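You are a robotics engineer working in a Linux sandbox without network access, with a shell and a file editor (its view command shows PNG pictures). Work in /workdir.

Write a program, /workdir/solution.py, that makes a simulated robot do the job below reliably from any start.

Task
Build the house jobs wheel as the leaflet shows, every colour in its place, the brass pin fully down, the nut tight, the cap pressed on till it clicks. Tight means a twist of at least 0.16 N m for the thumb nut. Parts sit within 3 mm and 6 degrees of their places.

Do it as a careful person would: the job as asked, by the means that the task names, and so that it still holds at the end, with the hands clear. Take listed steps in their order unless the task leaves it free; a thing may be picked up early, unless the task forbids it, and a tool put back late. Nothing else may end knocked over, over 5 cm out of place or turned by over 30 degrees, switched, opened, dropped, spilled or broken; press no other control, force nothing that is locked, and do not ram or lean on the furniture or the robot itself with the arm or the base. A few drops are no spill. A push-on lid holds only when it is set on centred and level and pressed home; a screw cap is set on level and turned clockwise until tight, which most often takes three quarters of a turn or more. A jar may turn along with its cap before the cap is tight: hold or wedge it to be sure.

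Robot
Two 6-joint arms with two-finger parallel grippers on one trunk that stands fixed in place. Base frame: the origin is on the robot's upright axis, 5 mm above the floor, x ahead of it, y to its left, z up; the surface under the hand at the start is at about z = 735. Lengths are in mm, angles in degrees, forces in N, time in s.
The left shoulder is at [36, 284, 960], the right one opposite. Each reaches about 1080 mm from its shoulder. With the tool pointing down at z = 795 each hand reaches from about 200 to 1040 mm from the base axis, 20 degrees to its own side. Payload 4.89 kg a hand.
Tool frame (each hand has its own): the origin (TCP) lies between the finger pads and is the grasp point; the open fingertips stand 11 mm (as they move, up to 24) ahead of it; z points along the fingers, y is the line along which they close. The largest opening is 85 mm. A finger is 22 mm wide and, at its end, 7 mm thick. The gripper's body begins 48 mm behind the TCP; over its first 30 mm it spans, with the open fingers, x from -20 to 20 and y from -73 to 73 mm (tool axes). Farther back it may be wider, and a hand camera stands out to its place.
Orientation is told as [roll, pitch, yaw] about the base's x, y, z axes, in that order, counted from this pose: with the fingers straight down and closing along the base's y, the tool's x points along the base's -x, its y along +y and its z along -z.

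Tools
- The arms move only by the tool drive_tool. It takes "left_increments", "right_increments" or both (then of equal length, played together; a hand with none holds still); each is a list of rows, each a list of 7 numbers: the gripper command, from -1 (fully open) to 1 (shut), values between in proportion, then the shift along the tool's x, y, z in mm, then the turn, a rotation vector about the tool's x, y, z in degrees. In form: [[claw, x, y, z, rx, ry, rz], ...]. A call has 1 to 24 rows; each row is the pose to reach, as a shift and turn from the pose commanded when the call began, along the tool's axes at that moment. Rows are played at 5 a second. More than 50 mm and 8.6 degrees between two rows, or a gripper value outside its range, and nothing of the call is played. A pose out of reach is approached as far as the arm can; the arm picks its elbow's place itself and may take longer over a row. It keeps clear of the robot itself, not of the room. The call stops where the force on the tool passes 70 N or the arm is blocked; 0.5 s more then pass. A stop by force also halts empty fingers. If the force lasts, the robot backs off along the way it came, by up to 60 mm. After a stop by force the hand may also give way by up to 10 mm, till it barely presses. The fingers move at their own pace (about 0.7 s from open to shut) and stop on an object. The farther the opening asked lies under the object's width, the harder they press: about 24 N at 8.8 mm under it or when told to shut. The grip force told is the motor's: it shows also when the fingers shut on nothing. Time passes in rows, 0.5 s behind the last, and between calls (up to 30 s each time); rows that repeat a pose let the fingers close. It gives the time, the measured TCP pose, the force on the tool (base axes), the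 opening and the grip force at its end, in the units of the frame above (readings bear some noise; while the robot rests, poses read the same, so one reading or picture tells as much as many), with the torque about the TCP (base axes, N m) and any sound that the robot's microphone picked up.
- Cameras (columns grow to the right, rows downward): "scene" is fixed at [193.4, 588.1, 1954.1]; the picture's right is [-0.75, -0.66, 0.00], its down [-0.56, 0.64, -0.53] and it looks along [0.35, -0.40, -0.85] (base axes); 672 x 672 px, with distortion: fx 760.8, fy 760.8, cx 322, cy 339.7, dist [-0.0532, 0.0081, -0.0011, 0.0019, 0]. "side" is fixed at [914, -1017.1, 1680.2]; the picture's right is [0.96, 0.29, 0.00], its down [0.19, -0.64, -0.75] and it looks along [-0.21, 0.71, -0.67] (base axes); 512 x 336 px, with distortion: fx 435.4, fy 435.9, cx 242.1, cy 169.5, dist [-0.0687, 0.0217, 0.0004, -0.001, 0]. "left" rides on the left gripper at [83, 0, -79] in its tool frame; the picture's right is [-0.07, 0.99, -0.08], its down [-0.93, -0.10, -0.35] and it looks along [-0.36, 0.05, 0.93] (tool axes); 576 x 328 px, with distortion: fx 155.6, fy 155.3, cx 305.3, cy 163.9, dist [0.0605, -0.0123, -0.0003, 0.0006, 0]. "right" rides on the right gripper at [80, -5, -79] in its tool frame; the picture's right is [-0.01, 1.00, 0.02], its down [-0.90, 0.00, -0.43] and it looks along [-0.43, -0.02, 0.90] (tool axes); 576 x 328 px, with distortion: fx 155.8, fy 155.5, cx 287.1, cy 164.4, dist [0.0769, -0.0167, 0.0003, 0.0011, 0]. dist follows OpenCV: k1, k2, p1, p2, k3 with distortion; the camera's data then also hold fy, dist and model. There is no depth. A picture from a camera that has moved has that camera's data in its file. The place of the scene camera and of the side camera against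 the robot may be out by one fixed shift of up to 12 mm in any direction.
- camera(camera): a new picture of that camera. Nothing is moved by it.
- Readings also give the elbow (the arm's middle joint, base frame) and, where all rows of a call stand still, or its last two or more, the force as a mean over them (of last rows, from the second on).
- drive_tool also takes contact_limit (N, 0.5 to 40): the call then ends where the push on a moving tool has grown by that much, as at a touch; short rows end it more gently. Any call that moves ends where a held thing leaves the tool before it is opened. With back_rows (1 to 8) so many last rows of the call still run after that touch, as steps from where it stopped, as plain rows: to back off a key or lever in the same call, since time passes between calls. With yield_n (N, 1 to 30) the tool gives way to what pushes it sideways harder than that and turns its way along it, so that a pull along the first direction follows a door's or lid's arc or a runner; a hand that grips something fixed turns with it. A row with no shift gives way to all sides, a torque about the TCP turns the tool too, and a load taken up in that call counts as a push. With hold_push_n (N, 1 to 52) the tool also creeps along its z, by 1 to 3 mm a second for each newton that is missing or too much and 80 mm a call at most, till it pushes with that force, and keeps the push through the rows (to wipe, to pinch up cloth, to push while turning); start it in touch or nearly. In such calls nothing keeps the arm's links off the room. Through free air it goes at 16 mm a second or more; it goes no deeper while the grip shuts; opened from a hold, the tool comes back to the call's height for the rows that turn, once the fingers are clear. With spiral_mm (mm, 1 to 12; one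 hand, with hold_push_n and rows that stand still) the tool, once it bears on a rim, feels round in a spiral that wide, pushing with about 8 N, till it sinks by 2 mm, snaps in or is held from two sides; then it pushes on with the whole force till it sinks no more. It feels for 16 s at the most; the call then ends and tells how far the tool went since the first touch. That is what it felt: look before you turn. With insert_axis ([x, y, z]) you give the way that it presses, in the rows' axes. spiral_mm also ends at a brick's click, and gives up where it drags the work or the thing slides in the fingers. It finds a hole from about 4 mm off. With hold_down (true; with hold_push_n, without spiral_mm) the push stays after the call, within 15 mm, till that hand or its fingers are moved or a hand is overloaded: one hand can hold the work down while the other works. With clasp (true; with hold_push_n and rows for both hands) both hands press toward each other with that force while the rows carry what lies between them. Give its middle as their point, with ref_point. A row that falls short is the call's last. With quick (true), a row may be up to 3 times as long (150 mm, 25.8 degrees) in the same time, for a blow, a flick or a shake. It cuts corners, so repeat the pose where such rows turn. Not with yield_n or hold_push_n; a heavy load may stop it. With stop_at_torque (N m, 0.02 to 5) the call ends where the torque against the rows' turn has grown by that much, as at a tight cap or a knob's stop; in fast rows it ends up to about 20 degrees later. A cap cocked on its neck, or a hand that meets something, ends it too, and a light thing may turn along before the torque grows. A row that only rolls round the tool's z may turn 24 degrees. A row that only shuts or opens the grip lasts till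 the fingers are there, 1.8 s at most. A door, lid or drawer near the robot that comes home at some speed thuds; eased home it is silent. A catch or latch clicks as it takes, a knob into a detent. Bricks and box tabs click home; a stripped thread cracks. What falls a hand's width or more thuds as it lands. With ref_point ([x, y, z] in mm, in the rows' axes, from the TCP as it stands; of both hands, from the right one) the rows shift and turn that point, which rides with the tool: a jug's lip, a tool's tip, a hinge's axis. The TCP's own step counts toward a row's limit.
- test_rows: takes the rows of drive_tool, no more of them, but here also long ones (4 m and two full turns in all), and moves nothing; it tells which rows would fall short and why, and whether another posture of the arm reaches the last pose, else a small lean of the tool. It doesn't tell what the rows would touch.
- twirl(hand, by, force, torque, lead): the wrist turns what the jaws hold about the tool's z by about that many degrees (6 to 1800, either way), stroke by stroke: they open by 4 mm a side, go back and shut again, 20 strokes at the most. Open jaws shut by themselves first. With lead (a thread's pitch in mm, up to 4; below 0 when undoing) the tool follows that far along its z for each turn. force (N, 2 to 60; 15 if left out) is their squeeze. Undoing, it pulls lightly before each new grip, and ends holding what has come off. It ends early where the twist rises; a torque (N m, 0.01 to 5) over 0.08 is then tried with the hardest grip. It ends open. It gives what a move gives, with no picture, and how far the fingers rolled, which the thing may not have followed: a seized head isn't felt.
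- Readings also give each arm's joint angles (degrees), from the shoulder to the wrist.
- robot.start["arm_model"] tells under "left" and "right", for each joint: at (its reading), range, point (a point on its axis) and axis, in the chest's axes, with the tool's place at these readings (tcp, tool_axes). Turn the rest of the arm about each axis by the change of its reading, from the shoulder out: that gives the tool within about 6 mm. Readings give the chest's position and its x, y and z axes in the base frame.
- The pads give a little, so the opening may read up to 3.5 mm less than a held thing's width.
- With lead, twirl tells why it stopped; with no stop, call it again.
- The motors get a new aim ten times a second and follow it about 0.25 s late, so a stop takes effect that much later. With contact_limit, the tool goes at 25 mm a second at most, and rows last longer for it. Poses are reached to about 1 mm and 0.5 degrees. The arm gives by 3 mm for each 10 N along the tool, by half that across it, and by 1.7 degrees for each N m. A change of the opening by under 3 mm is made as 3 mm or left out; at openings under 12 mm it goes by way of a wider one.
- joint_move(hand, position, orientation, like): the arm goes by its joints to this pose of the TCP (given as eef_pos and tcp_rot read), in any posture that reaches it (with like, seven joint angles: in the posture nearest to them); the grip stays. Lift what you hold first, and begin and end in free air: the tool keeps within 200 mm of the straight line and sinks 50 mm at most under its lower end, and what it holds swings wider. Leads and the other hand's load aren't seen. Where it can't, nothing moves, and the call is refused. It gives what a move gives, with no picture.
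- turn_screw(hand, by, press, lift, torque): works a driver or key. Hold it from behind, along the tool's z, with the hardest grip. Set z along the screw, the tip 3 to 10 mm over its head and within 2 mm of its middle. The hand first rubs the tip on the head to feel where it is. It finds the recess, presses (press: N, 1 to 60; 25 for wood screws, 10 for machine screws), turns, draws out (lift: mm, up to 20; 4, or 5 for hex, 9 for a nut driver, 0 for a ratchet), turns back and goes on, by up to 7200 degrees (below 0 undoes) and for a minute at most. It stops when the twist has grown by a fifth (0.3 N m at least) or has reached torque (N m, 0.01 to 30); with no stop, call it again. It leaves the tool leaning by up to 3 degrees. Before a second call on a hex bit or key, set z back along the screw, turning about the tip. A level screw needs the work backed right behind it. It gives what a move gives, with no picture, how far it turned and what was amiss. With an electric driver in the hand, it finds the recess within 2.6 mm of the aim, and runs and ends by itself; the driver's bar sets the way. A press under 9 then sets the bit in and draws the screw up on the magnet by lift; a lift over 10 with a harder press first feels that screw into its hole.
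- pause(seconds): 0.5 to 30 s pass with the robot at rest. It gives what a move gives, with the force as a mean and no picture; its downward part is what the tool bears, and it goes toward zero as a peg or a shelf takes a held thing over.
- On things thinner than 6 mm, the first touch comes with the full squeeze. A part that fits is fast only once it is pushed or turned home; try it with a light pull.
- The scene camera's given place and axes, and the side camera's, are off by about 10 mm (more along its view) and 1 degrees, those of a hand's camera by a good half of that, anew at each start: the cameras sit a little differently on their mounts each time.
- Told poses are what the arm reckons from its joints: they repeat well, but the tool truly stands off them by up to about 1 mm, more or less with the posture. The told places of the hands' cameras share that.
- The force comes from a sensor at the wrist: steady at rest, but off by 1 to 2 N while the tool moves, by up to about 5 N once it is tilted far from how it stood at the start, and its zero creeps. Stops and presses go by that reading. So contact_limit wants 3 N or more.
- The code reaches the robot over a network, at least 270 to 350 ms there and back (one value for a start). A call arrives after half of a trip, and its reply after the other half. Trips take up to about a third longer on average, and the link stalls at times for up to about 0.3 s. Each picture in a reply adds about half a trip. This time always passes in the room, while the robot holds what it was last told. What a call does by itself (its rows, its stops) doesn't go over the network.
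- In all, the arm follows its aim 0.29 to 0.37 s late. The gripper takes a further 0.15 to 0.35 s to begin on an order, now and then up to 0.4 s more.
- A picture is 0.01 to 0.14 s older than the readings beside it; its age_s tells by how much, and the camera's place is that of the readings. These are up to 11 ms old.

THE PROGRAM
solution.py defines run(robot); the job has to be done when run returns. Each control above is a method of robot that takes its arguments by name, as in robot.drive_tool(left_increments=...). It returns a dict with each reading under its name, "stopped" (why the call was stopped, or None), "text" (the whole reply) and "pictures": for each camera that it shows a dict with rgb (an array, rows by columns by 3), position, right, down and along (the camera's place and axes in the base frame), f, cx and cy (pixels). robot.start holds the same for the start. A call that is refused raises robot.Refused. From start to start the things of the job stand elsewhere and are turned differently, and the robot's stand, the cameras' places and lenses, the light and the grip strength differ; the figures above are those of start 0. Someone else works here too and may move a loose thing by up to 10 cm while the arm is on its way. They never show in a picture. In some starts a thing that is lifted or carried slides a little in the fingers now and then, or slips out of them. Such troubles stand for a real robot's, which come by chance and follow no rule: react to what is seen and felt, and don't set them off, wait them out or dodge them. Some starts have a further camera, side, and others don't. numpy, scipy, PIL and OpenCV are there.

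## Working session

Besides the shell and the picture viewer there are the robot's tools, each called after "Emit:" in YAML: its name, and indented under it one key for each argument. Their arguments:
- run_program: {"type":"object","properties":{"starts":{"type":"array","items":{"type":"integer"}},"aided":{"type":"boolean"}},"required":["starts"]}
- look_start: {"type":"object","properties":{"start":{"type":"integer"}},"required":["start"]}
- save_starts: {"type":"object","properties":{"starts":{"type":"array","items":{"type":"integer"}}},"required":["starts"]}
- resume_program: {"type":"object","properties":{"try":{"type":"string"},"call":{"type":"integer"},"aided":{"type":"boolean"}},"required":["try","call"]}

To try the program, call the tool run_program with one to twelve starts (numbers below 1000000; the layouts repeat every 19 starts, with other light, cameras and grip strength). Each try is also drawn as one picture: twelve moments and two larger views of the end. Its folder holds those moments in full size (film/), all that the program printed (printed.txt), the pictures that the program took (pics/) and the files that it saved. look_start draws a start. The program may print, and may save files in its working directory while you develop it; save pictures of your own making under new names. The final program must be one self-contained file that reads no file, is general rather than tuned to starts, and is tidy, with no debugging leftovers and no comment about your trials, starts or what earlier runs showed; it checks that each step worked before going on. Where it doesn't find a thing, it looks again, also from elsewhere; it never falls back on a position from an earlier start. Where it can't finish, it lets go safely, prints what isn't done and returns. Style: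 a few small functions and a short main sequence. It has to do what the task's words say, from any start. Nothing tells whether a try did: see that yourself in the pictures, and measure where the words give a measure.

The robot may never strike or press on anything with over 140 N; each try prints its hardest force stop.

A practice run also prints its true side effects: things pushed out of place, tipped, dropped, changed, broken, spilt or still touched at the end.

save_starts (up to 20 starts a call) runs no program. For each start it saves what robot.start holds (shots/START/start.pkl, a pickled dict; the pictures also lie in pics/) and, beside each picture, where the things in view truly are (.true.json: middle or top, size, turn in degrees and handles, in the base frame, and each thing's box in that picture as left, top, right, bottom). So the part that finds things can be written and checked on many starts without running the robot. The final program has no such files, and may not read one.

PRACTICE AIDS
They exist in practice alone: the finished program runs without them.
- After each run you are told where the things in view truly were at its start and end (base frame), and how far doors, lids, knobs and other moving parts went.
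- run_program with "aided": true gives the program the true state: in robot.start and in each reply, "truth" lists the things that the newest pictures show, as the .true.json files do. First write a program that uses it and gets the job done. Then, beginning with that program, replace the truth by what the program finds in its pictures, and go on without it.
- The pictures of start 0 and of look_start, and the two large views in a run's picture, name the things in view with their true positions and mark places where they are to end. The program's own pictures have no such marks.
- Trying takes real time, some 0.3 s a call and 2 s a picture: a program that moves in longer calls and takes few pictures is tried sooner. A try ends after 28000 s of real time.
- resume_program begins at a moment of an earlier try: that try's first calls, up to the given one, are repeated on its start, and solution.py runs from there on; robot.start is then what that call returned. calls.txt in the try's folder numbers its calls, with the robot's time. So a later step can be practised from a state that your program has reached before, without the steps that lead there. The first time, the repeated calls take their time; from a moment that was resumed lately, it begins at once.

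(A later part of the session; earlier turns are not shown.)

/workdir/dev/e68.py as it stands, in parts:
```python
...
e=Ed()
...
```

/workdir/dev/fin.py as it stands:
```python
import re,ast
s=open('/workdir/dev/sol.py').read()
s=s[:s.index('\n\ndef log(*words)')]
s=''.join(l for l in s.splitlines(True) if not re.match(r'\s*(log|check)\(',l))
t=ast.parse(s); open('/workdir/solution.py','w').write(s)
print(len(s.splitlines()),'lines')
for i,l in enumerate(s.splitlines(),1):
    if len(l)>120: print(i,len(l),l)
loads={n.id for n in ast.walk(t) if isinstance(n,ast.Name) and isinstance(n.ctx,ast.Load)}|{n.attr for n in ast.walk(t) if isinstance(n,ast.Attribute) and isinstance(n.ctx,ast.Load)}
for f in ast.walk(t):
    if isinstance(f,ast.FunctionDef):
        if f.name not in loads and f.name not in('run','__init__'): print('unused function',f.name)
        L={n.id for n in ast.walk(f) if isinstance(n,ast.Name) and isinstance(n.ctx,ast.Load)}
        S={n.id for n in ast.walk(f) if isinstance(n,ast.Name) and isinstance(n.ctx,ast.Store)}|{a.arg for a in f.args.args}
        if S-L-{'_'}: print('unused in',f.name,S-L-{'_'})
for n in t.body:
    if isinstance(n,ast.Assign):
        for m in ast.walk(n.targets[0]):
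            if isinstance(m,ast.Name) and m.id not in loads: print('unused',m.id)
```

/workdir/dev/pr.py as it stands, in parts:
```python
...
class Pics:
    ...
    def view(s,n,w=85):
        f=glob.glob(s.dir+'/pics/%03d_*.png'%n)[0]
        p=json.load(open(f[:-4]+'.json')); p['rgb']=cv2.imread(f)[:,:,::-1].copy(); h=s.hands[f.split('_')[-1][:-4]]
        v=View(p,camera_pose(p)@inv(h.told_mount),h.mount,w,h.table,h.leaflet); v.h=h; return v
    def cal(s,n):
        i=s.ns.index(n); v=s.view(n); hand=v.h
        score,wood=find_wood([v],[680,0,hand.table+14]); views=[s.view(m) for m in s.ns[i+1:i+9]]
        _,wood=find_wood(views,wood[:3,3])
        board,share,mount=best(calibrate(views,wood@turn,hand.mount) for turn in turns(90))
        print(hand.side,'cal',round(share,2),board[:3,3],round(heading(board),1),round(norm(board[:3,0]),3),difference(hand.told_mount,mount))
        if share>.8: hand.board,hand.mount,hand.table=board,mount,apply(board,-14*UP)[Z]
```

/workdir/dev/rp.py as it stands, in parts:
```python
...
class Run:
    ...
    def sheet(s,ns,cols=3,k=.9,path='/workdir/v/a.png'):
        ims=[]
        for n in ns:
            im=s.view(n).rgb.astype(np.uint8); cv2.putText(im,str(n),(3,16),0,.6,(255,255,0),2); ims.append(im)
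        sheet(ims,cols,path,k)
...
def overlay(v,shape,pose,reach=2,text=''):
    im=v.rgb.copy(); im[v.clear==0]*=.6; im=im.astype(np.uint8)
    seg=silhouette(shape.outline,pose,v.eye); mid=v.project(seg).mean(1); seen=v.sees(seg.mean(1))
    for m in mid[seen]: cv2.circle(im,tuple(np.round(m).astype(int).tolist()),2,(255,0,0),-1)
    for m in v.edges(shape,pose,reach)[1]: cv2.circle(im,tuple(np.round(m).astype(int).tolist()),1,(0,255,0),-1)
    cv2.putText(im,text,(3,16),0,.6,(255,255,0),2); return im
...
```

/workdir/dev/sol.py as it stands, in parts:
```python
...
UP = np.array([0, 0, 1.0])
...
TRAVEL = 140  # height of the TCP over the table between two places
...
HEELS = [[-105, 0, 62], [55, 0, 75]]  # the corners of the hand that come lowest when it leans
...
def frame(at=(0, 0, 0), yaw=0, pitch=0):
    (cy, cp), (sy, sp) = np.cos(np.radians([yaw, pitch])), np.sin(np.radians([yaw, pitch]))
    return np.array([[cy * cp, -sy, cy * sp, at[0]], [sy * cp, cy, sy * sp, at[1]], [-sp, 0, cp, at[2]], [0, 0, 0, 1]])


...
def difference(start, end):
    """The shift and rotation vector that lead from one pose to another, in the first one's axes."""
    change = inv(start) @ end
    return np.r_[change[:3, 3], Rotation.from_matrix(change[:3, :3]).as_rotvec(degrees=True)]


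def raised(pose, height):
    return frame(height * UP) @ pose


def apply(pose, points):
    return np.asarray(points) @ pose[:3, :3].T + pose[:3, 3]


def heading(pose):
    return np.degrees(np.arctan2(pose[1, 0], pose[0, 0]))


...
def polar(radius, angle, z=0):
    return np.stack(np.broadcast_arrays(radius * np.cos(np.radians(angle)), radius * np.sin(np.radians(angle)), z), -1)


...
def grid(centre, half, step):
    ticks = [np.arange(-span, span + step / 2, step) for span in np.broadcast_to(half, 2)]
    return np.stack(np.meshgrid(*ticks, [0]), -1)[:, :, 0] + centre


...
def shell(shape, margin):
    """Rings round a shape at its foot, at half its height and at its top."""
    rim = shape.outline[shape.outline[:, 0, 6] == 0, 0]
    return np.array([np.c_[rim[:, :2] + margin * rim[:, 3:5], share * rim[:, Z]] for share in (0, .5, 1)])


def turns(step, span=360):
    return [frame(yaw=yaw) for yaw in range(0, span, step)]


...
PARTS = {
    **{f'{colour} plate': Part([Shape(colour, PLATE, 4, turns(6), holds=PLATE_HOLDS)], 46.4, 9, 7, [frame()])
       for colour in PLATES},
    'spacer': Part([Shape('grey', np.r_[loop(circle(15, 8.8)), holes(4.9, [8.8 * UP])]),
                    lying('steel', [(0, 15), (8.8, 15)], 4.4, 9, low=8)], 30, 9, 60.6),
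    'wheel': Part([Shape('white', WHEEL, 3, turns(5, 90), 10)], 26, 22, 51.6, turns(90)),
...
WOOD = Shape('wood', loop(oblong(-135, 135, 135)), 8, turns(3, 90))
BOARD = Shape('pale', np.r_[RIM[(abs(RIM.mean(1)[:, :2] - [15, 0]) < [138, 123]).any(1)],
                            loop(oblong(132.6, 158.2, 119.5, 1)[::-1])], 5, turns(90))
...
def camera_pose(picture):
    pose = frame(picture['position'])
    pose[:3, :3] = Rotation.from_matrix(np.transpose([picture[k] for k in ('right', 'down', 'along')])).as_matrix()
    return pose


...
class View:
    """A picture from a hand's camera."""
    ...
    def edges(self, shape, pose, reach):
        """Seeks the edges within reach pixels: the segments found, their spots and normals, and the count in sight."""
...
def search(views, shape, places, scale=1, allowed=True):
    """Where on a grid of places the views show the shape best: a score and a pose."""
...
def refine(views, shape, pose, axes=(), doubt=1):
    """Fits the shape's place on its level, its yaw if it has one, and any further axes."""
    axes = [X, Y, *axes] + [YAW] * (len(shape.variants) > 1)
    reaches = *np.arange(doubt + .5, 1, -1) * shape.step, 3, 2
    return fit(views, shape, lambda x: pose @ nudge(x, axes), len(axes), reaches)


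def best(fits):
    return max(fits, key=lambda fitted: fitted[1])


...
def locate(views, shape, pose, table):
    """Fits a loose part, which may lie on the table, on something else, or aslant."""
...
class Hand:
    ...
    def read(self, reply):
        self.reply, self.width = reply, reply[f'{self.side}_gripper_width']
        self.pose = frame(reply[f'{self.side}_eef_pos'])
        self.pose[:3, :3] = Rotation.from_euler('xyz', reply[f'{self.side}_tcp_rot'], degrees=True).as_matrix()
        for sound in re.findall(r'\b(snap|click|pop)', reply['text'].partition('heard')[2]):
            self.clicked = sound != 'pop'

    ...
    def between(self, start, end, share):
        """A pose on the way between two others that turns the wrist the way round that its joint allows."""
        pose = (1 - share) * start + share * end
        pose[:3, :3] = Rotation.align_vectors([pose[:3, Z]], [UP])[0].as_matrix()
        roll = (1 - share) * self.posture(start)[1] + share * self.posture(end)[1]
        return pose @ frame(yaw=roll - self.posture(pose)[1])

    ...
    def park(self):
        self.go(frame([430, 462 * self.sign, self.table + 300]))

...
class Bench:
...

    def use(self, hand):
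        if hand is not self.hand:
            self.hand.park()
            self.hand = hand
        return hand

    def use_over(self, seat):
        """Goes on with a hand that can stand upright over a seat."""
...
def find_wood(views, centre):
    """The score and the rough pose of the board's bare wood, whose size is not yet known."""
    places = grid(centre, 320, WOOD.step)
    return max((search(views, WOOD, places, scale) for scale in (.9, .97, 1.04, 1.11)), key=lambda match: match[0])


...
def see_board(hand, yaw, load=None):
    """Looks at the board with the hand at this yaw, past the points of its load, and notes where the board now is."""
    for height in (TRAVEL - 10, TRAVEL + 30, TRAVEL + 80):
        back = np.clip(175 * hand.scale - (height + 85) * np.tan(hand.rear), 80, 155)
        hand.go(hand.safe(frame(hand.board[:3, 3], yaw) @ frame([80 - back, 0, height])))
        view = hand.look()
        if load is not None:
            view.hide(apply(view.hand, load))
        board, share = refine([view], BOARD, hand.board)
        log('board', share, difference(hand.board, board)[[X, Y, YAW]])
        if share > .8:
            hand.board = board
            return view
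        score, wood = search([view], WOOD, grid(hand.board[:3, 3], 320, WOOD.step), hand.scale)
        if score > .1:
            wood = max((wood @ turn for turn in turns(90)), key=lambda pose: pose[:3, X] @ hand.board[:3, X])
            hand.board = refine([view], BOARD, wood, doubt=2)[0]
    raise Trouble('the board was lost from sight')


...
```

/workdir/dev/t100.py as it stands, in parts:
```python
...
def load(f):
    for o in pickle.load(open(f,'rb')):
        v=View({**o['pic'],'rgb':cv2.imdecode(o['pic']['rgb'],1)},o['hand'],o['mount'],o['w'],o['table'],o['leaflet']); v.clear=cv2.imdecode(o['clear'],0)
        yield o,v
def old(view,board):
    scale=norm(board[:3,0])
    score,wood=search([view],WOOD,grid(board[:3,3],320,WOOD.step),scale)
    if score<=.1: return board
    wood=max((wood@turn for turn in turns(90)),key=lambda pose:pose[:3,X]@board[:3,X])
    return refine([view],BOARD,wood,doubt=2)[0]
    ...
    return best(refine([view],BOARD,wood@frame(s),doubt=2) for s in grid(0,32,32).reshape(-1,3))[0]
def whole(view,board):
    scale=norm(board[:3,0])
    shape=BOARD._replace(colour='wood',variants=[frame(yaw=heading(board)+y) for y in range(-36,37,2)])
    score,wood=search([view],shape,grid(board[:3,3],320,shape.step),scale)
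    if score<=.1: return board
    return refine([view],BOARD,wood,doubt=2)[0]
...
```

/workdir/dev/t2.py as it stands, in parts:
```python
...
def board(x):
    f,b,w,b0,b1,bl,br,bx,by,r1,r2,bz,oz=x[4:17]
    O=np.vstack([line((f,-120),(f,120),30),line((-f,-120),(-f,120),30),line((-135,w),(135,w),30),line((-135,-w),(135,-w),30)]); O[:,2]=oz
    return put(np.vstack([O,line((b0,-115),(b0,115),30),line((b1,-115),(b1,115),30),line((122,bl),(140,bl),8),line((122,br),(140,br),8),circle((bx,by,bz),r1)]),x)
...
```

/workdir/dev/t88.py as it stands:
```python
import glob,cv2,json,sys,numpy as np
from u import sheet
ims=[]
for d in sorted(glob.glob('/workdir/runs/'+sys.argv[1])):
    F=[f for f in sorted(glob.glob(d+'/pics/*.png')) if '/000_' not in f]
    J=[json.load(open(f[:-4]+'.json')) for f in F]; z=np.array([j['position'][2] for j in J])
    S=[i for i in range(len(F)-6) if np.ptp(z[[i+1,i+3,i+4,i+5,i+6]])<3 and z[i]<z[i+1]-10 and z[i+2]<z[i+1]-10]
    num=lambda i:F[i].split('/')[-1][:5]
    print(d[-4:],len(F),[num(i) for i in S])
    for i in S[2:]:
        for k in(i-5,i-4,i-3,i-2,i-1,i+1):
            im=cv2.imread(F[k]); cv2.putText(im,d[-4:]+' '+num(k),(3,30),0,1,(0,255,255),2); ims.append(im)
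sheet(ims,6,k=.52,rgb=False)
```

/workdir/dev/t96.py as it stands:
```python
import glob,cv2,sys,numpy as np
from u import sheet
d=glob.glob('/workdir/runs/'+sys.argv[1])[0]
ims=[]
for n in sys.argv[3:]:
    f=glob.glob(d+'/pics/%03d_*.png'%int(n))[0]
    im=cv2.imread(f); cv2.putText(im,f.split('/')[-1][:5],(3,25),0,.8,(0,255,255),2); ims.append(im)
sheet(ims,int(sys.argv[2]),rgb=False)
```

```bash
cd /workdir/dev; cat > t101.py <<'E'
from pr import *
for name,L in (('036*4009',None),('036*4017',None)):
    r=Pics(name); r.cal(r.ns[0])
    firstleft=min(int(f.split('/')[-1][:3]) for f in glob.glob(r.dir+'/pics/*left.png') if '/000_' not in f)
    r.cal(firstleft)
    if r.hands['left'].board is None: r.cal(r.ns[r.ns.index(firstleft)+9])
    if r.hands['right'].board is None: r.cal(r.ns[9])
    last=None
    for n in r.ns:
        v=r.view(n,60); h=v.h
        b,share=refine([v],BOARD,h.board,doubt=2)
        if share>.85 and v.edges(BOARD,b,2)[3]>50:
            h.board=b
            if last is None or norm(b[:2,3]-last[1])>1.5: print(name,'after',last and last[0],'at',n,h.side,b[:2,3],round(heading(b),1),round(share,2))
            last=(n,b[:2,3])
E
cat > t102.py <<'E'
from t100 import *
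rng=np.random.default_rng(1); N=bad=0
for f in sorted(glob.glob('bv/*')):
    for o,v in load(f):
        B=o['board']
        for k in range(8):
            guess=B@frame(polar(rng.uniform(5,100),k*90+rng.uniform(-6,6)),rng.uniform(-2,2)); N+=1
            b,share=refine([v],BOARD,guess); e=inv(B)@b
            if share>.8 and (norm(e[:2,3])>1.2 or abs(heading(e))>.7): bad+=1; print(f[-8:-4],o['n'],o['name'],o['load'],e[:2,3],round(heading(e),1),round(share,2))
print(N,bad)
E
export OMP_NUM_THREADS=1 OPENBLAS_NUM_THREADS=1; (python t101.py > o0.txt 2>&1 &  python t102.py > o1.txt 2>&1; wait); tail -n 40 o0.txt o1.txt
```

```text
==> o0.txt <==
right cal 0.99 [663.63  78.19 747.82] -2.9 0.95 [ 3.17  4.91 13.36  0.19  0.51 -0.27]
left cal 0.12 [647.65  12.85 768.69] -87.7 0.942 [-13.45  14.44  -7.29   0.43   2.68  -4.51]
left cal 0.99 [628.35  29.46 747.99] -3.1 0.951 [ 6.44 -2.17  7.39 -0.06 -0.12  0.42]
036*4009 after None at 4 right [663.56  77.88] -2.9 1.0
036*4009 after 42 at 61 left [628.28  29.75] -3.1 1.0
036*4009 after 172 at 181 left [631.12  29.03] -3.0 0.95
036*4009 after 187 at 204 left [631.24  30.32] -3.0 0.94
right cal 0.99 [792.59  53.98 756.63] 0.0 0.962 [ 1.18 -1.72  6.36 -0.24  0.56 -0.23]
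left cal 0.95 [792.16  54.13 756.39] -0.3 0.961 [-5.51  1.22  7.06  0.12 -0.45  0.24]
036*4017 after None at 6 right [792.5   53.98] -0.0 1.0
036*4017 after 47 at 52 right [790.97  54.66] 0.2 0.89
036*4017 after 55 at 60 right [791.88  56.92] 0.3 0.96
036*4017 after 60 at 64 left [791.05  52.65] -0.3 0.98
036*4017 after 64 at 66 left [792.18  53.97] -0.3 1.0
036*4017 after 89 at 94 left [789.45  52.82] -0.3 0.99
036*4017 after 96 at 105 left [791.45  54.73] -0.3 1.0
036*4017 after 108 at 114 left [792.01  53.91] -0.3 0.93
036*4017 after 131 at 141 left [791.69  54.35] -0.4 0.93
036*4017 after 150 at 152 left [790.8   54.28] -0.3 1.0
036*4017 after 180 at 197 left [793.25  55.67] -0.6 0.93
036*4017 after 331 at 333 left [791.18  55.32] -0.6 0.99
036*4017 after 333 at 337 left [789.75  54.32] -0.4 0.9
036*4017 after 339 at 347 right [792.38  55.74] -0.3 1.0
036*4017 after 356 at 368 right [786.23  52.78] 0.0 0.98
036*4017 after 368 at 416 right [784.57  53.5 ] -0.6 1.0
036*4017 after 442 at 468 left [783.63  52.18] -0.9 0.87
036*4017 after 468 at 492 left [786.06  50.74] -0.4 0.91
036*4017 after 492 at 494 left [786.09  52.48] -0.7 0.91
036*4017 after 494 at 516 right [784.46  53.95] -0.6 0.9

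==> o1.txt <==
2013 102 purple plate True [-25.67  -0.01] -0.0 0.84
2014 81 teal plate True [ 0.01 35.59] -0.1 0.85
2014 81 teal plate True [ 0.02 42.07] -0.1 0.85
2014 102 purple plate True [74.96 -0.24] -0.2 0.89
2014 102 purple plate True [-31.09   0.  ] -0.1 0.89
2014 102 purple plate True [-50.15   0.03] -0.1 0.89
2014 144 black plate True [-56.61   0.04] -0.1 0.87
2015 102 teal plate True [76.24 -0.01] -0.0 0.83
2016 190 wheel True [-73.     0.01] -0.1 0.81
2016 190 wheel True [-82.03   0.03] -0.1 0.81
2017 81 purple plate True [ 0.  89.6] 0.0 0.82
2017 81 purple plate True [ 0.01 41.82] 0.0 0.85
2017 124 orange plate True [-0.01 19.65] -0.0 0.81
2017 145 black plate True [92.28 -0.04] -0.0 0.85
2017 145 black plate True [-58.26   0.02] -0.0 0.81
2018 82 purple plate True [-0.01 26.74] -0.1 0.9
2018 82 purple plate True [ 0.06 71.11] -0.1 0.83
2018 92 purple plate False [-0.01 17.57] -0.1 0.81
2018 103 teal plate True [-31.89   0.02] -0.1 0.91
2018 125 orange plate True [ 0.03 59.19] -0.1 0.82
2018 125 orange plate True [ 0.06 75.76] -0.1 0.82
2018 147 black plate True [18.01  0.01] -0.1 1.0
2018 147 black plate True [27.71  0.01] -0.1 1.0
2019 120 teal plate True [-59.78   0.01] -0.0 0.84
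2019 163 black plate True [-40.33   0.01] -0.1 0.84
2020 123 orange plate True [ -0.04 -75.54] -0.1 0.83
2020 123 orange plate True [ -0.06 -66.55] -0.1 0.8
2022 188 wheel True [-95.26   0.03] -0.2 0.85
2023 136 orange plate True [ 0.02 35.54] -0.1 0.8
2023 136 orange plate True [ -0.18 -69.1 ] -0.2 0.8
2023 157 black plate True [38.83  0.04] -0.0 0.98
2023 157 black plate True [40.13  0.02] -0.1 0.98
2023 167 black plate False [69.22  0.01] -0.1 0.85
2023 167 black plate False [83.01  0.02] -0.1 0.89
2216 34
```

```bash
cd /workdir/dev; N=$(ls ../runs/036*4017/pics/*.png | sed 's/.*\///;s/_.*//' | awk '$1>=345 && $1<=372' | tr '\n' ' '); echo $N; python t96.py '036*4017' 3 311 313 $N
```

```text
347 349 351 356 358 368
```

View /workdir/v/a.png

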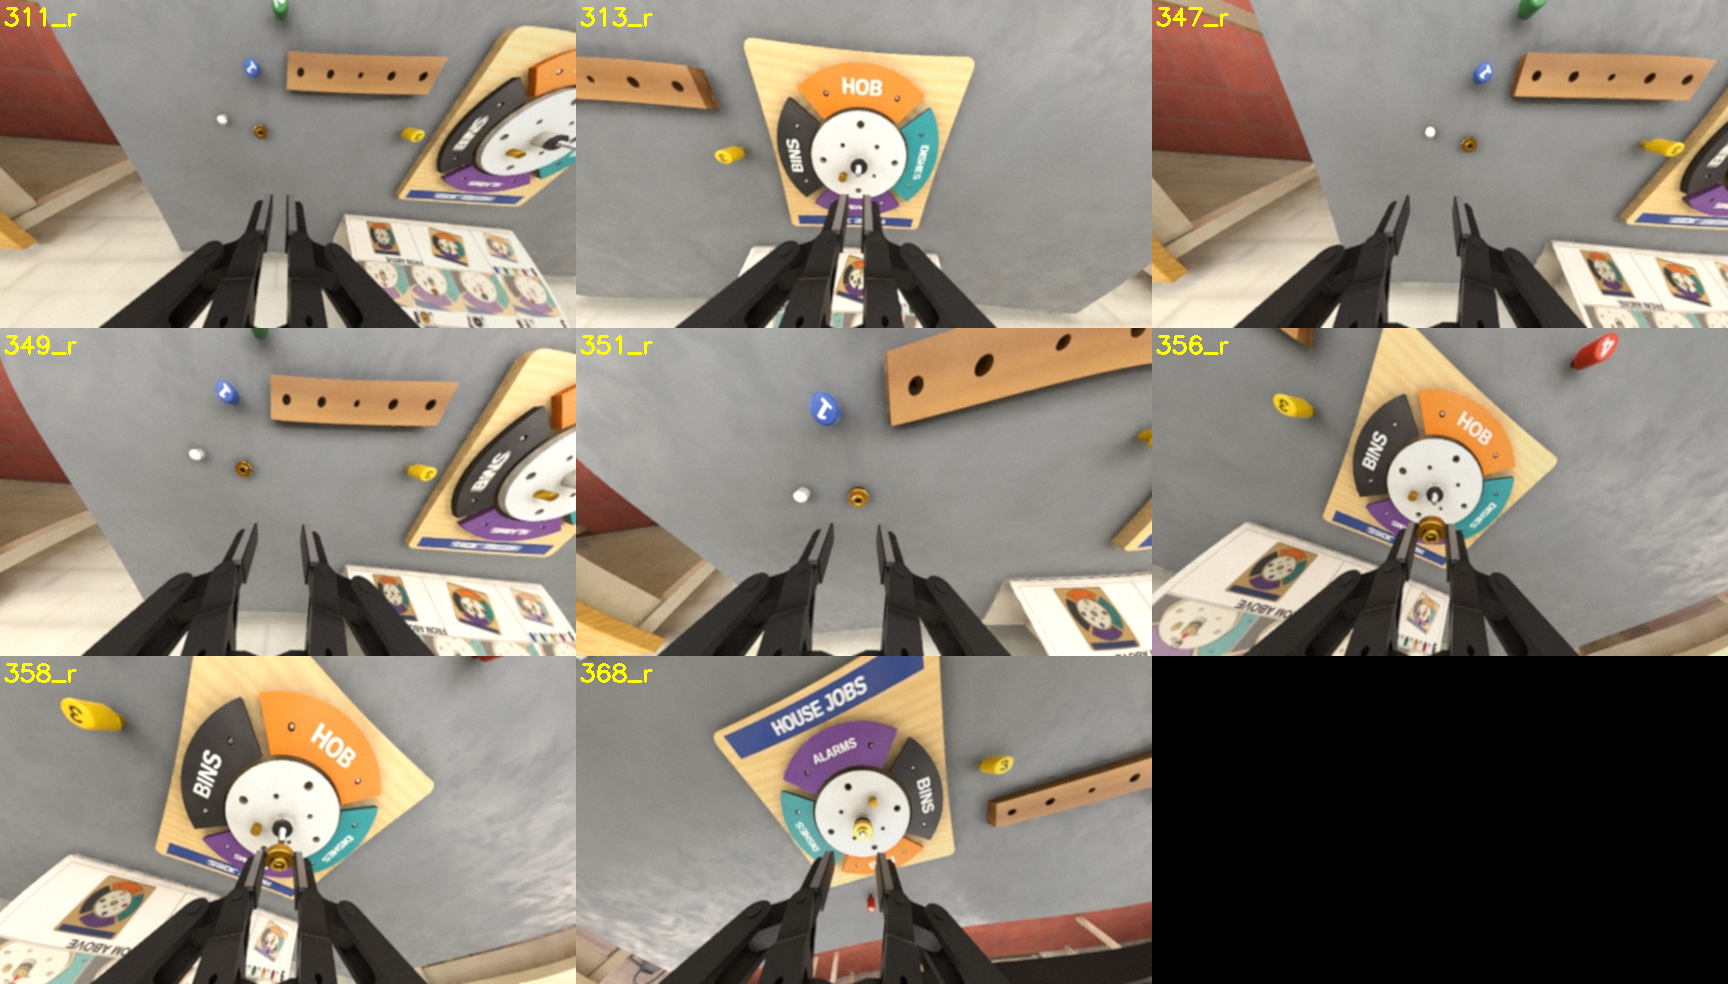

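```bash
cd /workdir/dev; python - <<'E'
s=open('sol.py').read()
def rep(a,b):
    global s
    assert s.count(a)==1,a; s=s.replace(a,b)
rep("""            hand.board = refine([view], BOARD, wood, doubt=2)[0]
""","""            hand.board, _ = best(refine([view], BOARD, wood @ frame([x, 0, 0]), doubt=2) for x in (0, -32))
""")
rep("""            self.hand.park()
            self.hand = hand
""","""            self.hand.park()
            if hand.board is not None and norm(difference(hand.board, self.hand.board)[:2]) > 3:
                hand.board = raised(self.hand.board, hand.board[Z, 3] - self.hand.board[Z, 3])
            self.hand = hand
""")
rep("""    def use(self, hand):
""","""    def use(self, hand):
        \"\"\"Goes on with this hand, and tells it if the board has moved since it last worked.\"\"\"
""")
open('sol.py','w').write(s)
E
grep -n "def use" -A10 sol.py | head -14
cat > t103.py <<'E'
from pr import *
import sol_v10b as old
N=0
for d in sorted(glob.glob('/workdir/runs/03[0236]*')+glob.glob('/workdir/runs/026*')):
    for side in ('left','right'):
        f=[f for f in sorted(glob.glob(d+'/pics/*%s.png'%side)) if '/000_' not in f][0]
        p=json.load(open(f[:-4]+'.json')); p['rgb']=cv2.imread(f)[:,:,::-1].copy()
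        hand=frame([640,0,737+310]); v=View(p,hand,inv(hand)@camera_pose(p),85,737,None)
        a,b=find_wood([v],[680,0,751]),old.find_wood([v],[680,0,751]); N+=1
        if abs(a[0]-b[0])>1e-3 or norm(a[1]-b[1])>1: print(d[-4:],side,round(a[0],2),round(b[0],2),a[1][:2,3],b[1][:2,3])
print(N)
E
cat >> t100.py <<'E'
E
python - <<'E'
s=open('/workdir/dev/t100.py').read()
s=s.replace("def whole(","""def two(view,board):
    scale=norm(board[:3,0])
    score,wood=search([view],WOOD,grid(board[:3,3],320,WOOD.step),scale)
    if score<=.1: return board
    wood=max((wood@turn for turn in turns(90)),key=lambda pose:pose[:3,X]@board[:3,X])
    return best(refine([view],BOARD,wood@frame([x,0,0]),doubt=2) for x in (0,-32))[0]
def whole(""")
open('/workdir/dev/t100.py','w').write(s)
E
export OMP_NUM_THREADS=1 OPENBLAS_NUM_THREADS=1; (python t103.py > o0.txt 2>&1 &  python t100.py '*' two > o1.txt 2>&1; wait); tail -n 40 o0.txt o1.txt
```

```text
610:    def use(self, hand):
611-        """Goes on with this hand, and tells it if the board has moved since it last worked."""
612-        if hand is not self.hand:
613-            self.hand.park()
614-            if hand.board is not None and norm(difference(hand.board, self.hand.board)[:2]) > 3:
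615-                hand.board = raised(self.hand.board, hand.board[Z, 3] - self.hand.board[Z, 3])
616-            self.hand = hand
617-        return hand
618-
619:    def use_over(self, seat):
620-        """Goes on with a hand that can stand upright over a seat."""
621-        def strain(hand):
622-            return max(REACH, hand.posture(frame(apply(hand.board @ seat, 80 * UP)))[0]) + (hand is not self.hand)
623-
==> o0.txt <==
120

==> o1.txt <==
2015 229 wheel True two [-40.11  91.21] -13
2017 187 wheel True two [-21.56  76.12] 11
2020 187 wheel True two [ 33.08 -50.01] -17
277 {'two': 3} {'two': 0.12}
```

```bash
cd /workdir/dev; cp sol.py sol_v11.py; python fin.py; cp ../solution.py final_d.py; diff final_c.py final_d.py
```

```text
1075 lines
361c361
<             seen = view.sees(tops) & (norm(tops - view.eye, axis=1) < 520)
---
>             seen = (view.sees(tops) | (len(views) == 1)) & (norm(tops - view.eye, axis=1) < 520)
607a608
>         """Goes on with this hand, and tells it if the board has moved since it last worked."""
609a611,612
>             if hand.board is not None and norm(difference(hand.board, self.hand.board)[:2]) > 3:
>                 hand.board = raised(self.hand.board, hand.board[Z, 3] - self.hand.board[Z, 3])
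776c779
<             hand.board = refine([view], BOARD, wood, doubt=2)[0]
---
>             hand.board, _ = best(refine([view], BOARD, wood @ frame([x, 0, 0]), doubt=2) for x in (0, -32))
```

Emit:
run_program:
  starts: [4014,4009]

```text
start 4014: the program ran to its end; ended at 1024 s after 482 calls; force stops 0; side effects: none; picture: runs/038_start4014/film.png
truly, at the start (base frame, mm): jobs board middle [655.0, 72.0, 772.0], turned -95.0 degrees; alarms plate middle [881.0, 325.0, 737.0], turned 6.0 degrees; bins plate middle [425.0, 413.0, 737.0], turned 53.0 degrees; hob plate middle [608.0, 355.0, 737.0], turned -86.0 degrees; dishes plate middle [693.0, 332.0, 737.0], turned -101.0 degrees; spacer middle [437.0, -363.0, 737.0], turned -22.0 degrees; rota wheel middle [739.0, -193.0, 744.0], turned -81.0 degrees; washer middle [690.0, -411.0, 735.0], turned 50.0 degrees; room peg middle [412.0, -184.0, 750.0], turned -46.0 degrees; room peg middle [726.0, -361.0, 750.0], turned -30.0 degrees; room peg middle [501.0, -296.0, 750.0], turned -102.0 degrees; room peg middle [608.0, -181.0, 750.0], turned 170.0 degrees; stop pin middle [530.0, -225.0, 752.0], turned -91.0 degrees; thumb nut middle [658.0, -309.0, 740.0], turned 75.0 degrees; end cap middle [935.0, -218.0, 740.0], turned 28.0 degrees; peg holder middle [562.0, -235.0, 742.0], turned -91.0 degrees
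truly, at the end (base frame, mm): jobs board middle [547.0, 1.0, 772.0], turned -85.0 degrees; alarms plate middle [628.0, 8.0, 752.0], turned -85.0 degrees; bins plate middle [540.0, -98.0, 752.0], turned -175.0 degrees; hob plate middle [434.0, -9.0, 752.0], turned 95.0 degrees; dishes plate middle [522.0, 96.0, 752.0], turned 5.0 degrees; spacer middle [531.0, 0.0, 752.0], turned 28.0 degrees; rota wheel middle [531.0, 0.0, 768.0], turned -85.0 degrees; washer middle [531.0, 0.0, 783.0], turned 103.0 degrees; room peg middle [590.0, 5.0, 771.0], turned -86.0 degrees; room peg middle [537.0, -59.0, 771.0], turned 20.0 degrees; room peg middle [472.0, -5.0, 771.0], turned -67.0 degrees; room peg middle [526.0, 59.0, 771.0], turned -142.0 degrees; stop pin middle [560.0, -25.0, 759.0], turned 169.0 degrees; thumb nut middle [531.0, -1.0, 793.0], turned -115.0 degrees; end cap middle [531.0, -1.0, 810.0], turned -27.0 degrees; peg holder middle [560.0, -260.0, 742.0], turned -87.0 degrees

start 4009: the program ran to its end; ended at 972 s after 450 calls; force stops 0; side effects: none; picture: runs/038_start4009/film.png
truly, at the start (base frame, mm): jobs board middle [678.0, 77.0, 770.0], turned -93.0 degrees; dishes plate middle [443.0, 299.0, 739.0], turned -14.0 degrees; bins plate middle [707.0, 303.0, 739.0], turned 90.0 degrees; hob plate middle [606.0, 319.0, 739.0], turned -57.0 degrees; alarms plate middle [846.0, 365.0, 739.0], turned 82.0 degrees; spacer middle [799.0, -405.0, 739.0], turned -133.0 degrees; rota wheel middle [731.0, -204.0, 745.0], turned -67.0 degrees; washer middle [412.0, -228.0, 737.0], turned -10.0 degrees; room peg middle [738.0, -440.0, 751.0], turned 155.0 degrees; room peg middle [808.0, -320.0, 751.0], turned 13.0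 degrees; room peg middle [512.0, -233.0, 751.0], turned -98.0 degrees; room peg middle [472.0, -53.0, 751.0], turned 7.0 degrees; stop pin middle [751.0, -341.0, 753.0], turned -9.0 degrees; thumb nut middle [570.0, -451.0, 741.0], turned -104.0 degrees; end cap middle [917.0, -342.0, 742.0], turned 11.0 degrees; peg holder middle [602.0, -276.0, 743.0], turned -74.0 degrees
truly, at the end (base frame, mm): jobs board middle [678.0, 78.0, 770.0], turned -93.0 degrees; dishes plate middle [751.0, 74.0, 752.0], turned -93.0 degrees; bins plate middle [659.0, -7.0, 752.0], turned 177.0 degrees; hob plate middle [577.0, 84.0, 752.0], turned 87.0 degrees; alarms plate middle [668.0, 165.0, 752.0], turned -3.0 degrees; spacer middle [664.0, 79.0, 752.0], turned -86.0 degrees; rota wheel middle [664.0, 79.0, 767.0], turned -3.0 degrees; washer middle [664.0, 79.0, 780.0], turned 2.0 degrees; room peg middle [717.0, 77.0, 769.0], turned -165.0 degrees; room peg middle [661.0, 27.0, 769.0], turned 53.0 degrees; room peg middle [611.0, 82.0, 769.0], turned -71.0 degrees; room peg middle [667.0, 133.0, 769.0], turned 22.0 degrees; stop pin middle [687.0, 54.0, 758.0], turned -46.0 degrees; thumb nut middle [664.0, 79.0, 789.0], turned -149.0 degrees; end cap middle [664.0, 79.0, 804.0], turned 41.0 degrees; peg holder middle [602.0, -276.0, 743.0], turned -74.0 degrees
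```

```bash
cd /workdir/dev; cat > t104.py <<'E'
from pr import *
from t100 import two
for name in sys.argv[1:]:
    r=Pics(name)
    for side in ('right','left'):
        first=min(int(f.split('/')[-1][:3]) for f in glob.glob(r.dir+'/pics/*%s.png'%side) if '/000_' not in f); i=r.ns.index(first)
        for k in range(3):
            if r.hands[side].board is None: r.cal(r.ns[i+9*k])
    last=None; B=r.hands['right'].board
    for n in r.ns:
        v=r.view(n,60); h=v.h
        b,share=refine([v],BOARD,B,doubt=2)
        if share<.85: b,share=refine([v],BOARD,two(v,B))
        if share>.85 and v.edges(BOARD,b,2)[3]>70:
            B=b
            if last is None or norm(b[:2,3]-last[1])>2.5: print(name,'after',last and last[0],'at',n,h.side,b[:2,3],round(heading(b),1),round(share,2))
            last=(n,b[:2,3])
    print(r.ns)
E
python t104.py '038*4014'
```

```text
right cal 0.98 [638.76  73.6  746.71] -4.5 1.063 [ 1.16  5.47  6.3  -0.07  0.22  0.44]
left cal 0.94 [638.98  73.47 746.63] -4.5 1.063 [ 4.91  5.52  1.35  0.04  0.05 -0.18]
038*4014 after None at 4 right [638.52  73.04] -4.5 1.0
038*4014 after 93 at 104 left [531.51  -0.19] 4.8 0.94
[4, 6, 9, 11, 14, 16, 19, 21, 24, 27, 30, 32, 35, 37, 40, 42, 45, 47, 51, 54, 56, 59, 61, 64, 66, 69, 71, 74, 76, 78, 81, 83, 85, 88, 90, 93, 95, 102, 104, 106, 108, 117, 119, 121, 124, 126, 132, 135, 141, 144, 146, 148, 151, 161, 163, 165, 168, 170, 172, 174, 176, 179, 182, 184, 186, 188, 191, 193, 195, 197, 200, 202, 207, 210, 216, 218, 222, 224, 226, 233, 235, 241, 244, 248, 250, 252, 258, 260, 267, 269, 271, 273, 275, 281, 283, 289, 291, 293, 296, 298, 303, 305, 318, 320, 322, 328, 330, 336, 338, 340, 342, 345, 350, 352, 358, 411, 413, 416, 422, 424, 436, 438, 440, 446, 448, 460, 462, 464, 470, 472, 485, 487, 489, 495, 497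, 510, 512, 514, 520, 522, 534]
```

View /workdir/runs/038_start4014/film.png

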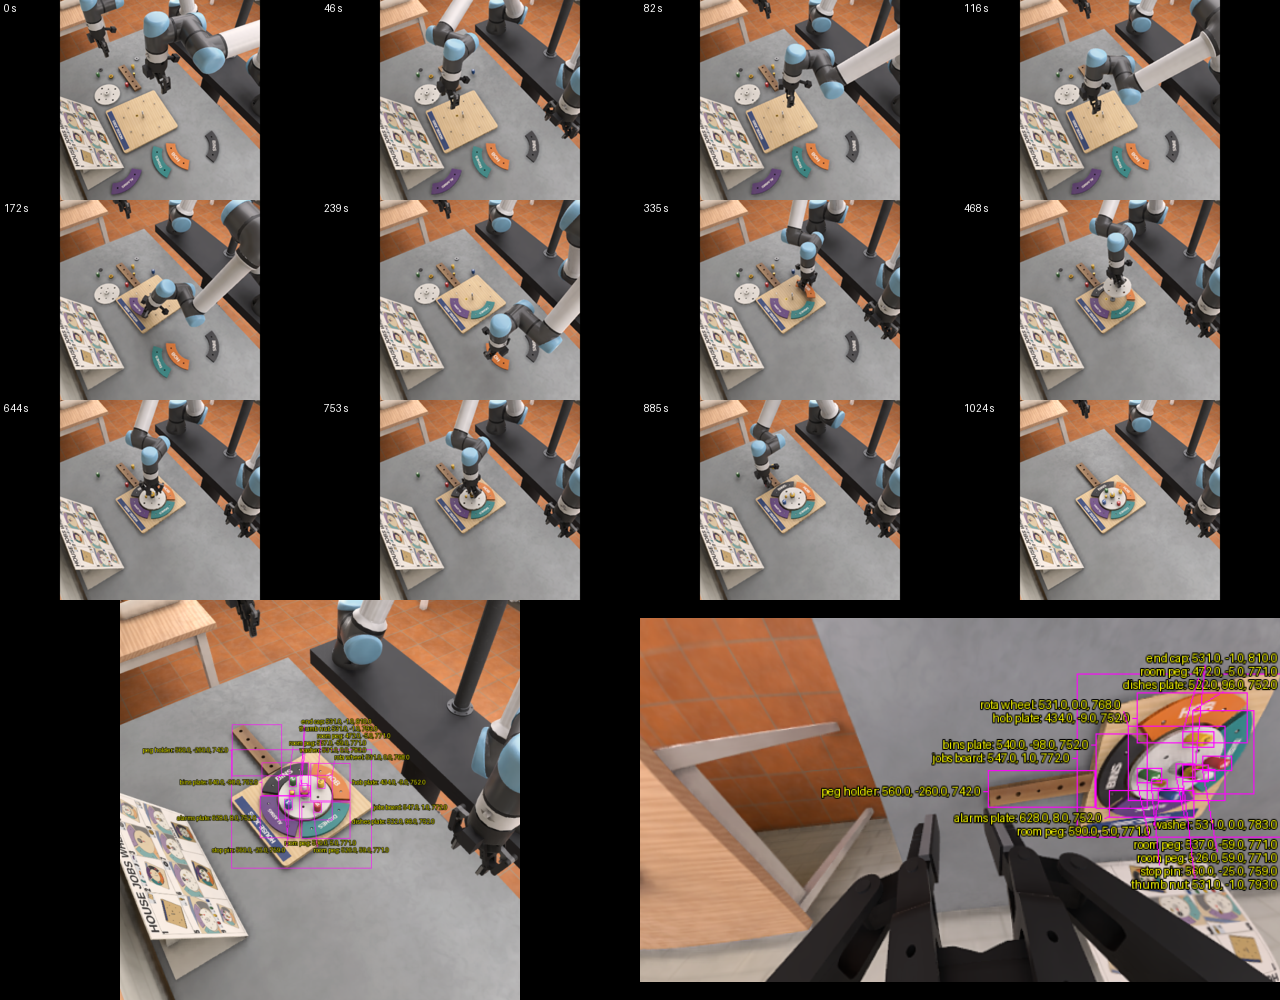

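```bash
cd /workdir/dev; cat > t105.py <<'E'
from pr import *
from t100 import two
r=Pics('038*4014'); r.cal(4); r.cal(51); h=r.hands['left']
part=PARTS['purple plate']; shape=part.shapes[0]
views=[r.view(n,62) for n in (90,93,95)]
sc,pose=search(views,shape,grid([880,325,h.table],100,4),h.scale); pose,sh=locate(views,shape,pose,h.table); print(pose[:3,3],heading(pose),sh)
grip=raised(views[2].hand,-56.5); held=inv(grip)@pose
pts=apply(held,shell(shape,0).reshape(-1,3)); end=r.view(102,49).hand
print('end',end[:3,3],heading(end))
start=raised(grip,h.table+TRAVEL-grip[Z,3]); top=apply(h.board,60.6*UP); print('post top',top)
for s in np.linspace(0,1,11):
    p=h.between(start,end,s); P=apply(p,pts); low=P[P[:,2].argmin()]
    print(round(s,1),p[:3,3],'lowest',low,'gap to post top',round(norm(P-top,axis=1).min(),1))
ims=[]
for n in (93,95,102,104,106,108):
    v=r.view(n,49); b,share=refine([v],BOARD,two(v,h.board)); print(n,v.hand[:3,3],round(heading(v.hand)),'board',b[:2,3],round(heading(b),1),round(share,2)); ims.append(overlay(v,BOARD,h.board,2,str(n)))
sheet(ims,3)
E
python t105.py; sed -n 83,96p ../runs/038*4014/calls.txt
```

```text
right cal 0.98 [638.76  73.6  746.71] -4.5 1.063 [ 1.16  5.47  6.3  -0.07  0.22  0.44]
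left cal 0.94 [638.98  73.47 746.63] -4.5 1.063 [ 4.91  5.52  1.35  0.04  0.05 -0.18]
[880.22 336.36 731.75] 96.29258497187718 0.8070175438596491
end [605.31 140.65 877.07] -61.72557520331086
post top [638.98  73.47 811.02]
0.0 [823.16 311.45 871.75] lowest [967.87 337.79 846.27] gap to post top 287.7
0.1 [801.37 294.37 872.28] lowest [946.18 298.16 836.21] gap to post top 256.8
0.2 [779.59 277.29 872.81] lowest [920.18 258.59 826.25] gap to post top 227.1
0.3 [757.8  260.21 873.35] lowest [889.96 219.71 816.96] gap to post top 199.2
0.4 [736.02 243.13 873.88] lowest [855.75 182.14 808.85] gap to post top 173.6
0.5 [714.24 226.05 874.41] lowest [817.96 146.49 802.34] gap to post top 147.4
0.6 [692.45 208.97 874.94] lowest [777.1  113.31 797.7 ] gap to post top 99.8
0.7 [670.67 191.89 875.48] lowest [733.79  83.08 795.1 ] gap to post top 52.7
0.8 [648.88 174.81 876.01] lowest [688.72  56.22 794.56] gap to post top 7.3
0.9 [627.1  157.73 876.54] lowest [642.6   33.02 795.97] gap to post top 23.5
1.0 [605.31 140.65 877.07] lowest [596.17  13.68 799.1 ] gap to post top 8.1
93 [869.31 274.81 880.93] -30 board [639.72  73.55] -4.5 1.0
95 [823.16 311.45 813.73] 38 board [638.98  73.47] -4.5 0.0
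102 [605.31 140.65 877.07] -62 board [585.   26.1] -0.4 0.88
104 [550.14  92.02 916.34] -62 board [531.52  -0.2 ] 4.8 0.98
106 [499.39  60.15 966.84] -62 board [531.15  -0.43] 4.8 0.97
108 [616.68  66.   792.35] -53 board [658.23  72.73] -0.9 0.38
83 165.1 s camera
84 167.1 s drive_tool
85 167.4 s camera
86 170.2 s drive_tool
87 170.5 s camera
88 172.5 s drive_tool
89 174.5 s drive_tool
90 177.4 s drive_tool
91 178.6 s drive_tool
92 180.8 s drive_tool
93 182.4 s drive_tool
94 182.7 s camera
95 185.5 s drive_tool
96 185.8 s camera
```

View /workdir/v/a.png

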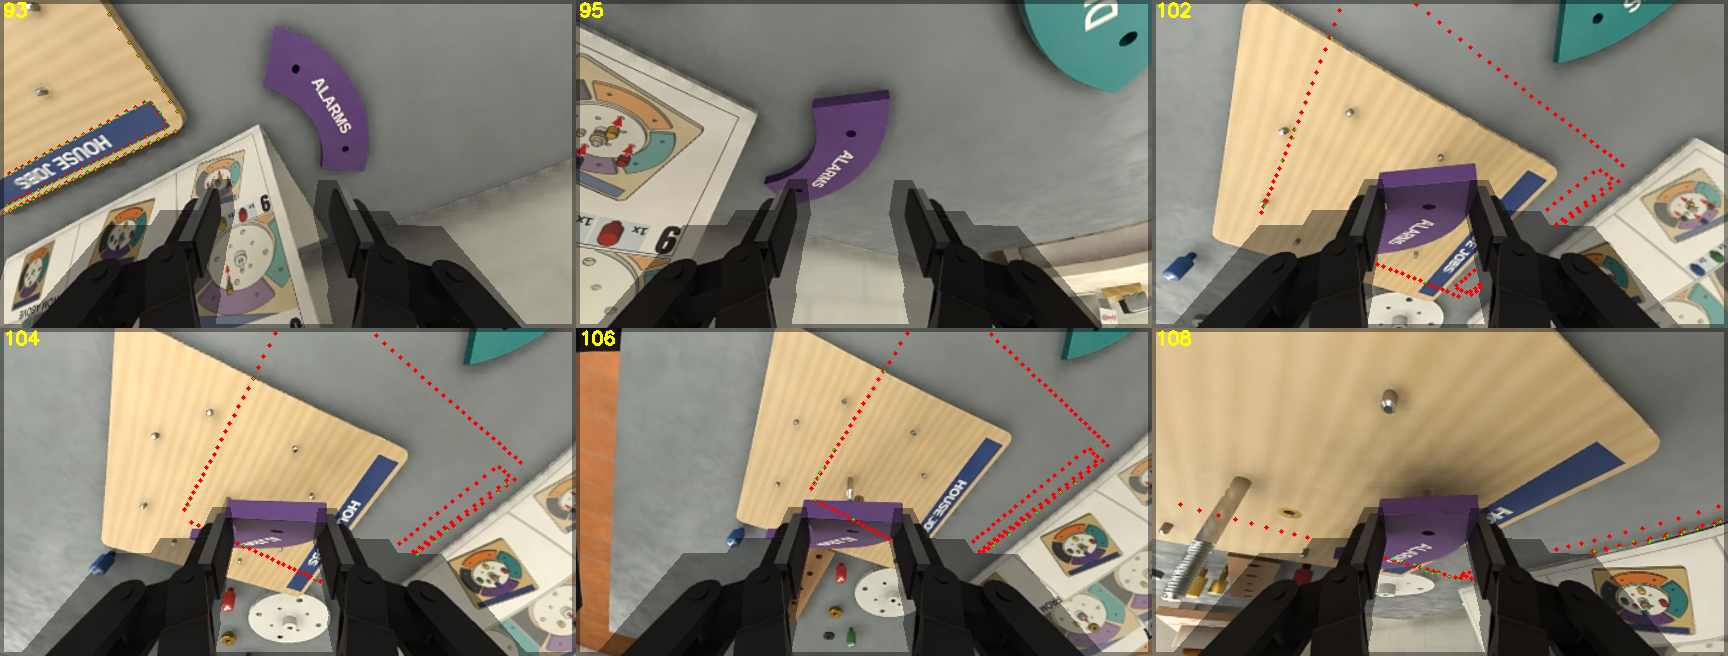

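```bash
cd /workdir/dev; cat > t106.py <<'E'
from pr import *
from t100 import two
for name,c in (('036*4009',71),('038*4009',51)):
    r=Pics(name); r.cal(4); r.cal(51)
    if r.hands['left'].board is None: r.cal(r.ns[r.ns.index(51)+9])
    B=r.hands['right'].board
    for n in r.ns:
        if 36<n<72:
            v=r.view(n,85); b,share=refine([v],BOARD,two(v,B)); low=apply(v.hand,[[0,46,-11],[0,-46,-11],*HEELS])[:,2].min()-v.h.table
            print(name,n,v.h.side,v.hand[:3,3],'lowest over table',round(low),'board',b[:2,3],round(heading(b),1),round(share,2))
E
python t106.py; python t88.py '038*'
```

```text
right cal 0.99 [663.63  78.19 747.82] -2.9 0.95 [ 3.17  4.91 13.36  0.19  0.51 -0.27]
left cal 0.12 [647.65  12.85 768.69] -87.7 0.942 [-13.45  14.44  -7.29   0.43   2.68  -4.51]
left cal 0.99 [628.35  29.46 747.99] -3.1 0.951 [ 6.44 -2.17  7.39 -0.06 -0.12  0.42]
036*4009 37 right [ 848.93 -391.92  925.22] lowest over table 180 board [663.63  78.19] -2.9 0.0
036*4009 40 right [ 639.97 -391.3   924.98] lowest over table 179 board [663.11  78.52] -2.9 1.0
036*4009 42 right [ 560.08 -121.48  924.18] lowest over table 178 board [663.08  78.24] -2.9 0.98
036*4009 45 right [401.76  17.51 924.55] lowest over table 179 board [663.76  77.86] -3.0 1.0
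036*4009 47 right [ 401.8  -351.6   924.92] lowest over table 179 board [663.44  78.41] -3.0 1.0
036*4009 51 left [ 639.31    0.04 1046.69] lowest over table 301 board [663.03  77.68] -3.0 1.0
036*4009 54 left [637.47  79.01 914.88] lowest over table 170 board [663.6   78.24] -3.0 0.98
036*4009 56 left [609.59 -13.75 885.9 ] lowest over table 140 board [663.79  78.42] -3.0 1.0
036*4009 59 left [652.18  49.48 896.78] lowest over table 152 board [663.87  78.11] -3.0 1.0
036*4009 61 left [706.37 -37.34 859.33] lowest over table 114 board [628.57  29.77] -3.1 1.0
036*4009 64 left [706.74 182.9  859.37] lowest over table 114 board [628.66  29.59] -3.1 1.0
036*4009 66 left [ 677.72   59.36 1006.58] lowest over table 261 board [628.12  29.26] -3.1 1.0
036*4009 69 left [664.61  88.44 896.77] lowest over table 151 board [628.24  29.31] -3.1 1.0
036*4009 71 left [672.78 163.69 886.18] lowest over table 141 board [628.2   29.46] -3.1 1.0
right cal 0.99 [663.74  78.27 747.76] -3.0 0.949 [ 3.17  5.05 13.59  0.22  0.51 -0.25]
left cal 0.97 [663.52  78.11 748.17] -3.1 0.949 [ 6.24 -2.13  7.48 -0.05 -0.13  0.47]
038*4009 37 right [ 849.33 -392.1   924.85] lowest over table 180 board [663.74  78.27] -3.0 0.0
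038*4009 40 right [ 639.67 -391.77  924.46] lowest over table 179 board [663.54  78.95] -3.0 1.0
038*4009 42 right [ 559.78 -121.98  924.38] lowest over table 179 board [663.29  77.83] -3.0 0.95
038*4009 45 right [401.15  17.58 923.66] lowest over table 178 board [663.55  77.87] -3.0 1.0
038*4009 47 right [ 401.44 -351.38  924.83] lowest over table 179 board [663.6   77.99] -3.1 1.0
038*4009 51 left [ 640.36   -0.08 1046.75] lowest over table 301 board [663.37  77.55] -3.0 1.0
038*4009 54 left [636.95  79.34 914.89] lowest over table 170 board [663.56  78.13] -3.1 0.99
038*4009 56 left [609.74 -14.   885.58] lowest over table 140 board [663.73  78.2 ] -3.0 1.0
038*4009 59 left [651.16  49.08 897.25] lowest over table 152 board [663.77  77.76] -3.1 1.0
038*4009 61 left [706.1  -36.93 858.97] lowest over table 113 board [663.71  78.28] -3.1 1.0
038*4009 64 left [706.51 182.34 859.26] lowest over table 113 board [663.79  77.83] -3.1 1.0
038*4009 66 left [ 678.01   59.95 1006.59] lowest over table 261 board [663.18  77.96] -3.1 1.0
038*4009 69 left [664.65  88.4  896.31] lowest over table 151 board [663.55  78.16] -3.1 1.0
038*4009 71 left [672.63 163.9  885.77] lowest over table 140 board [663.67  78.02] -3.0 1.0
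4009 121 ['032_r', '074_l']
4014 141 ['032_r', '074_l', '165_l', '182_r']
```

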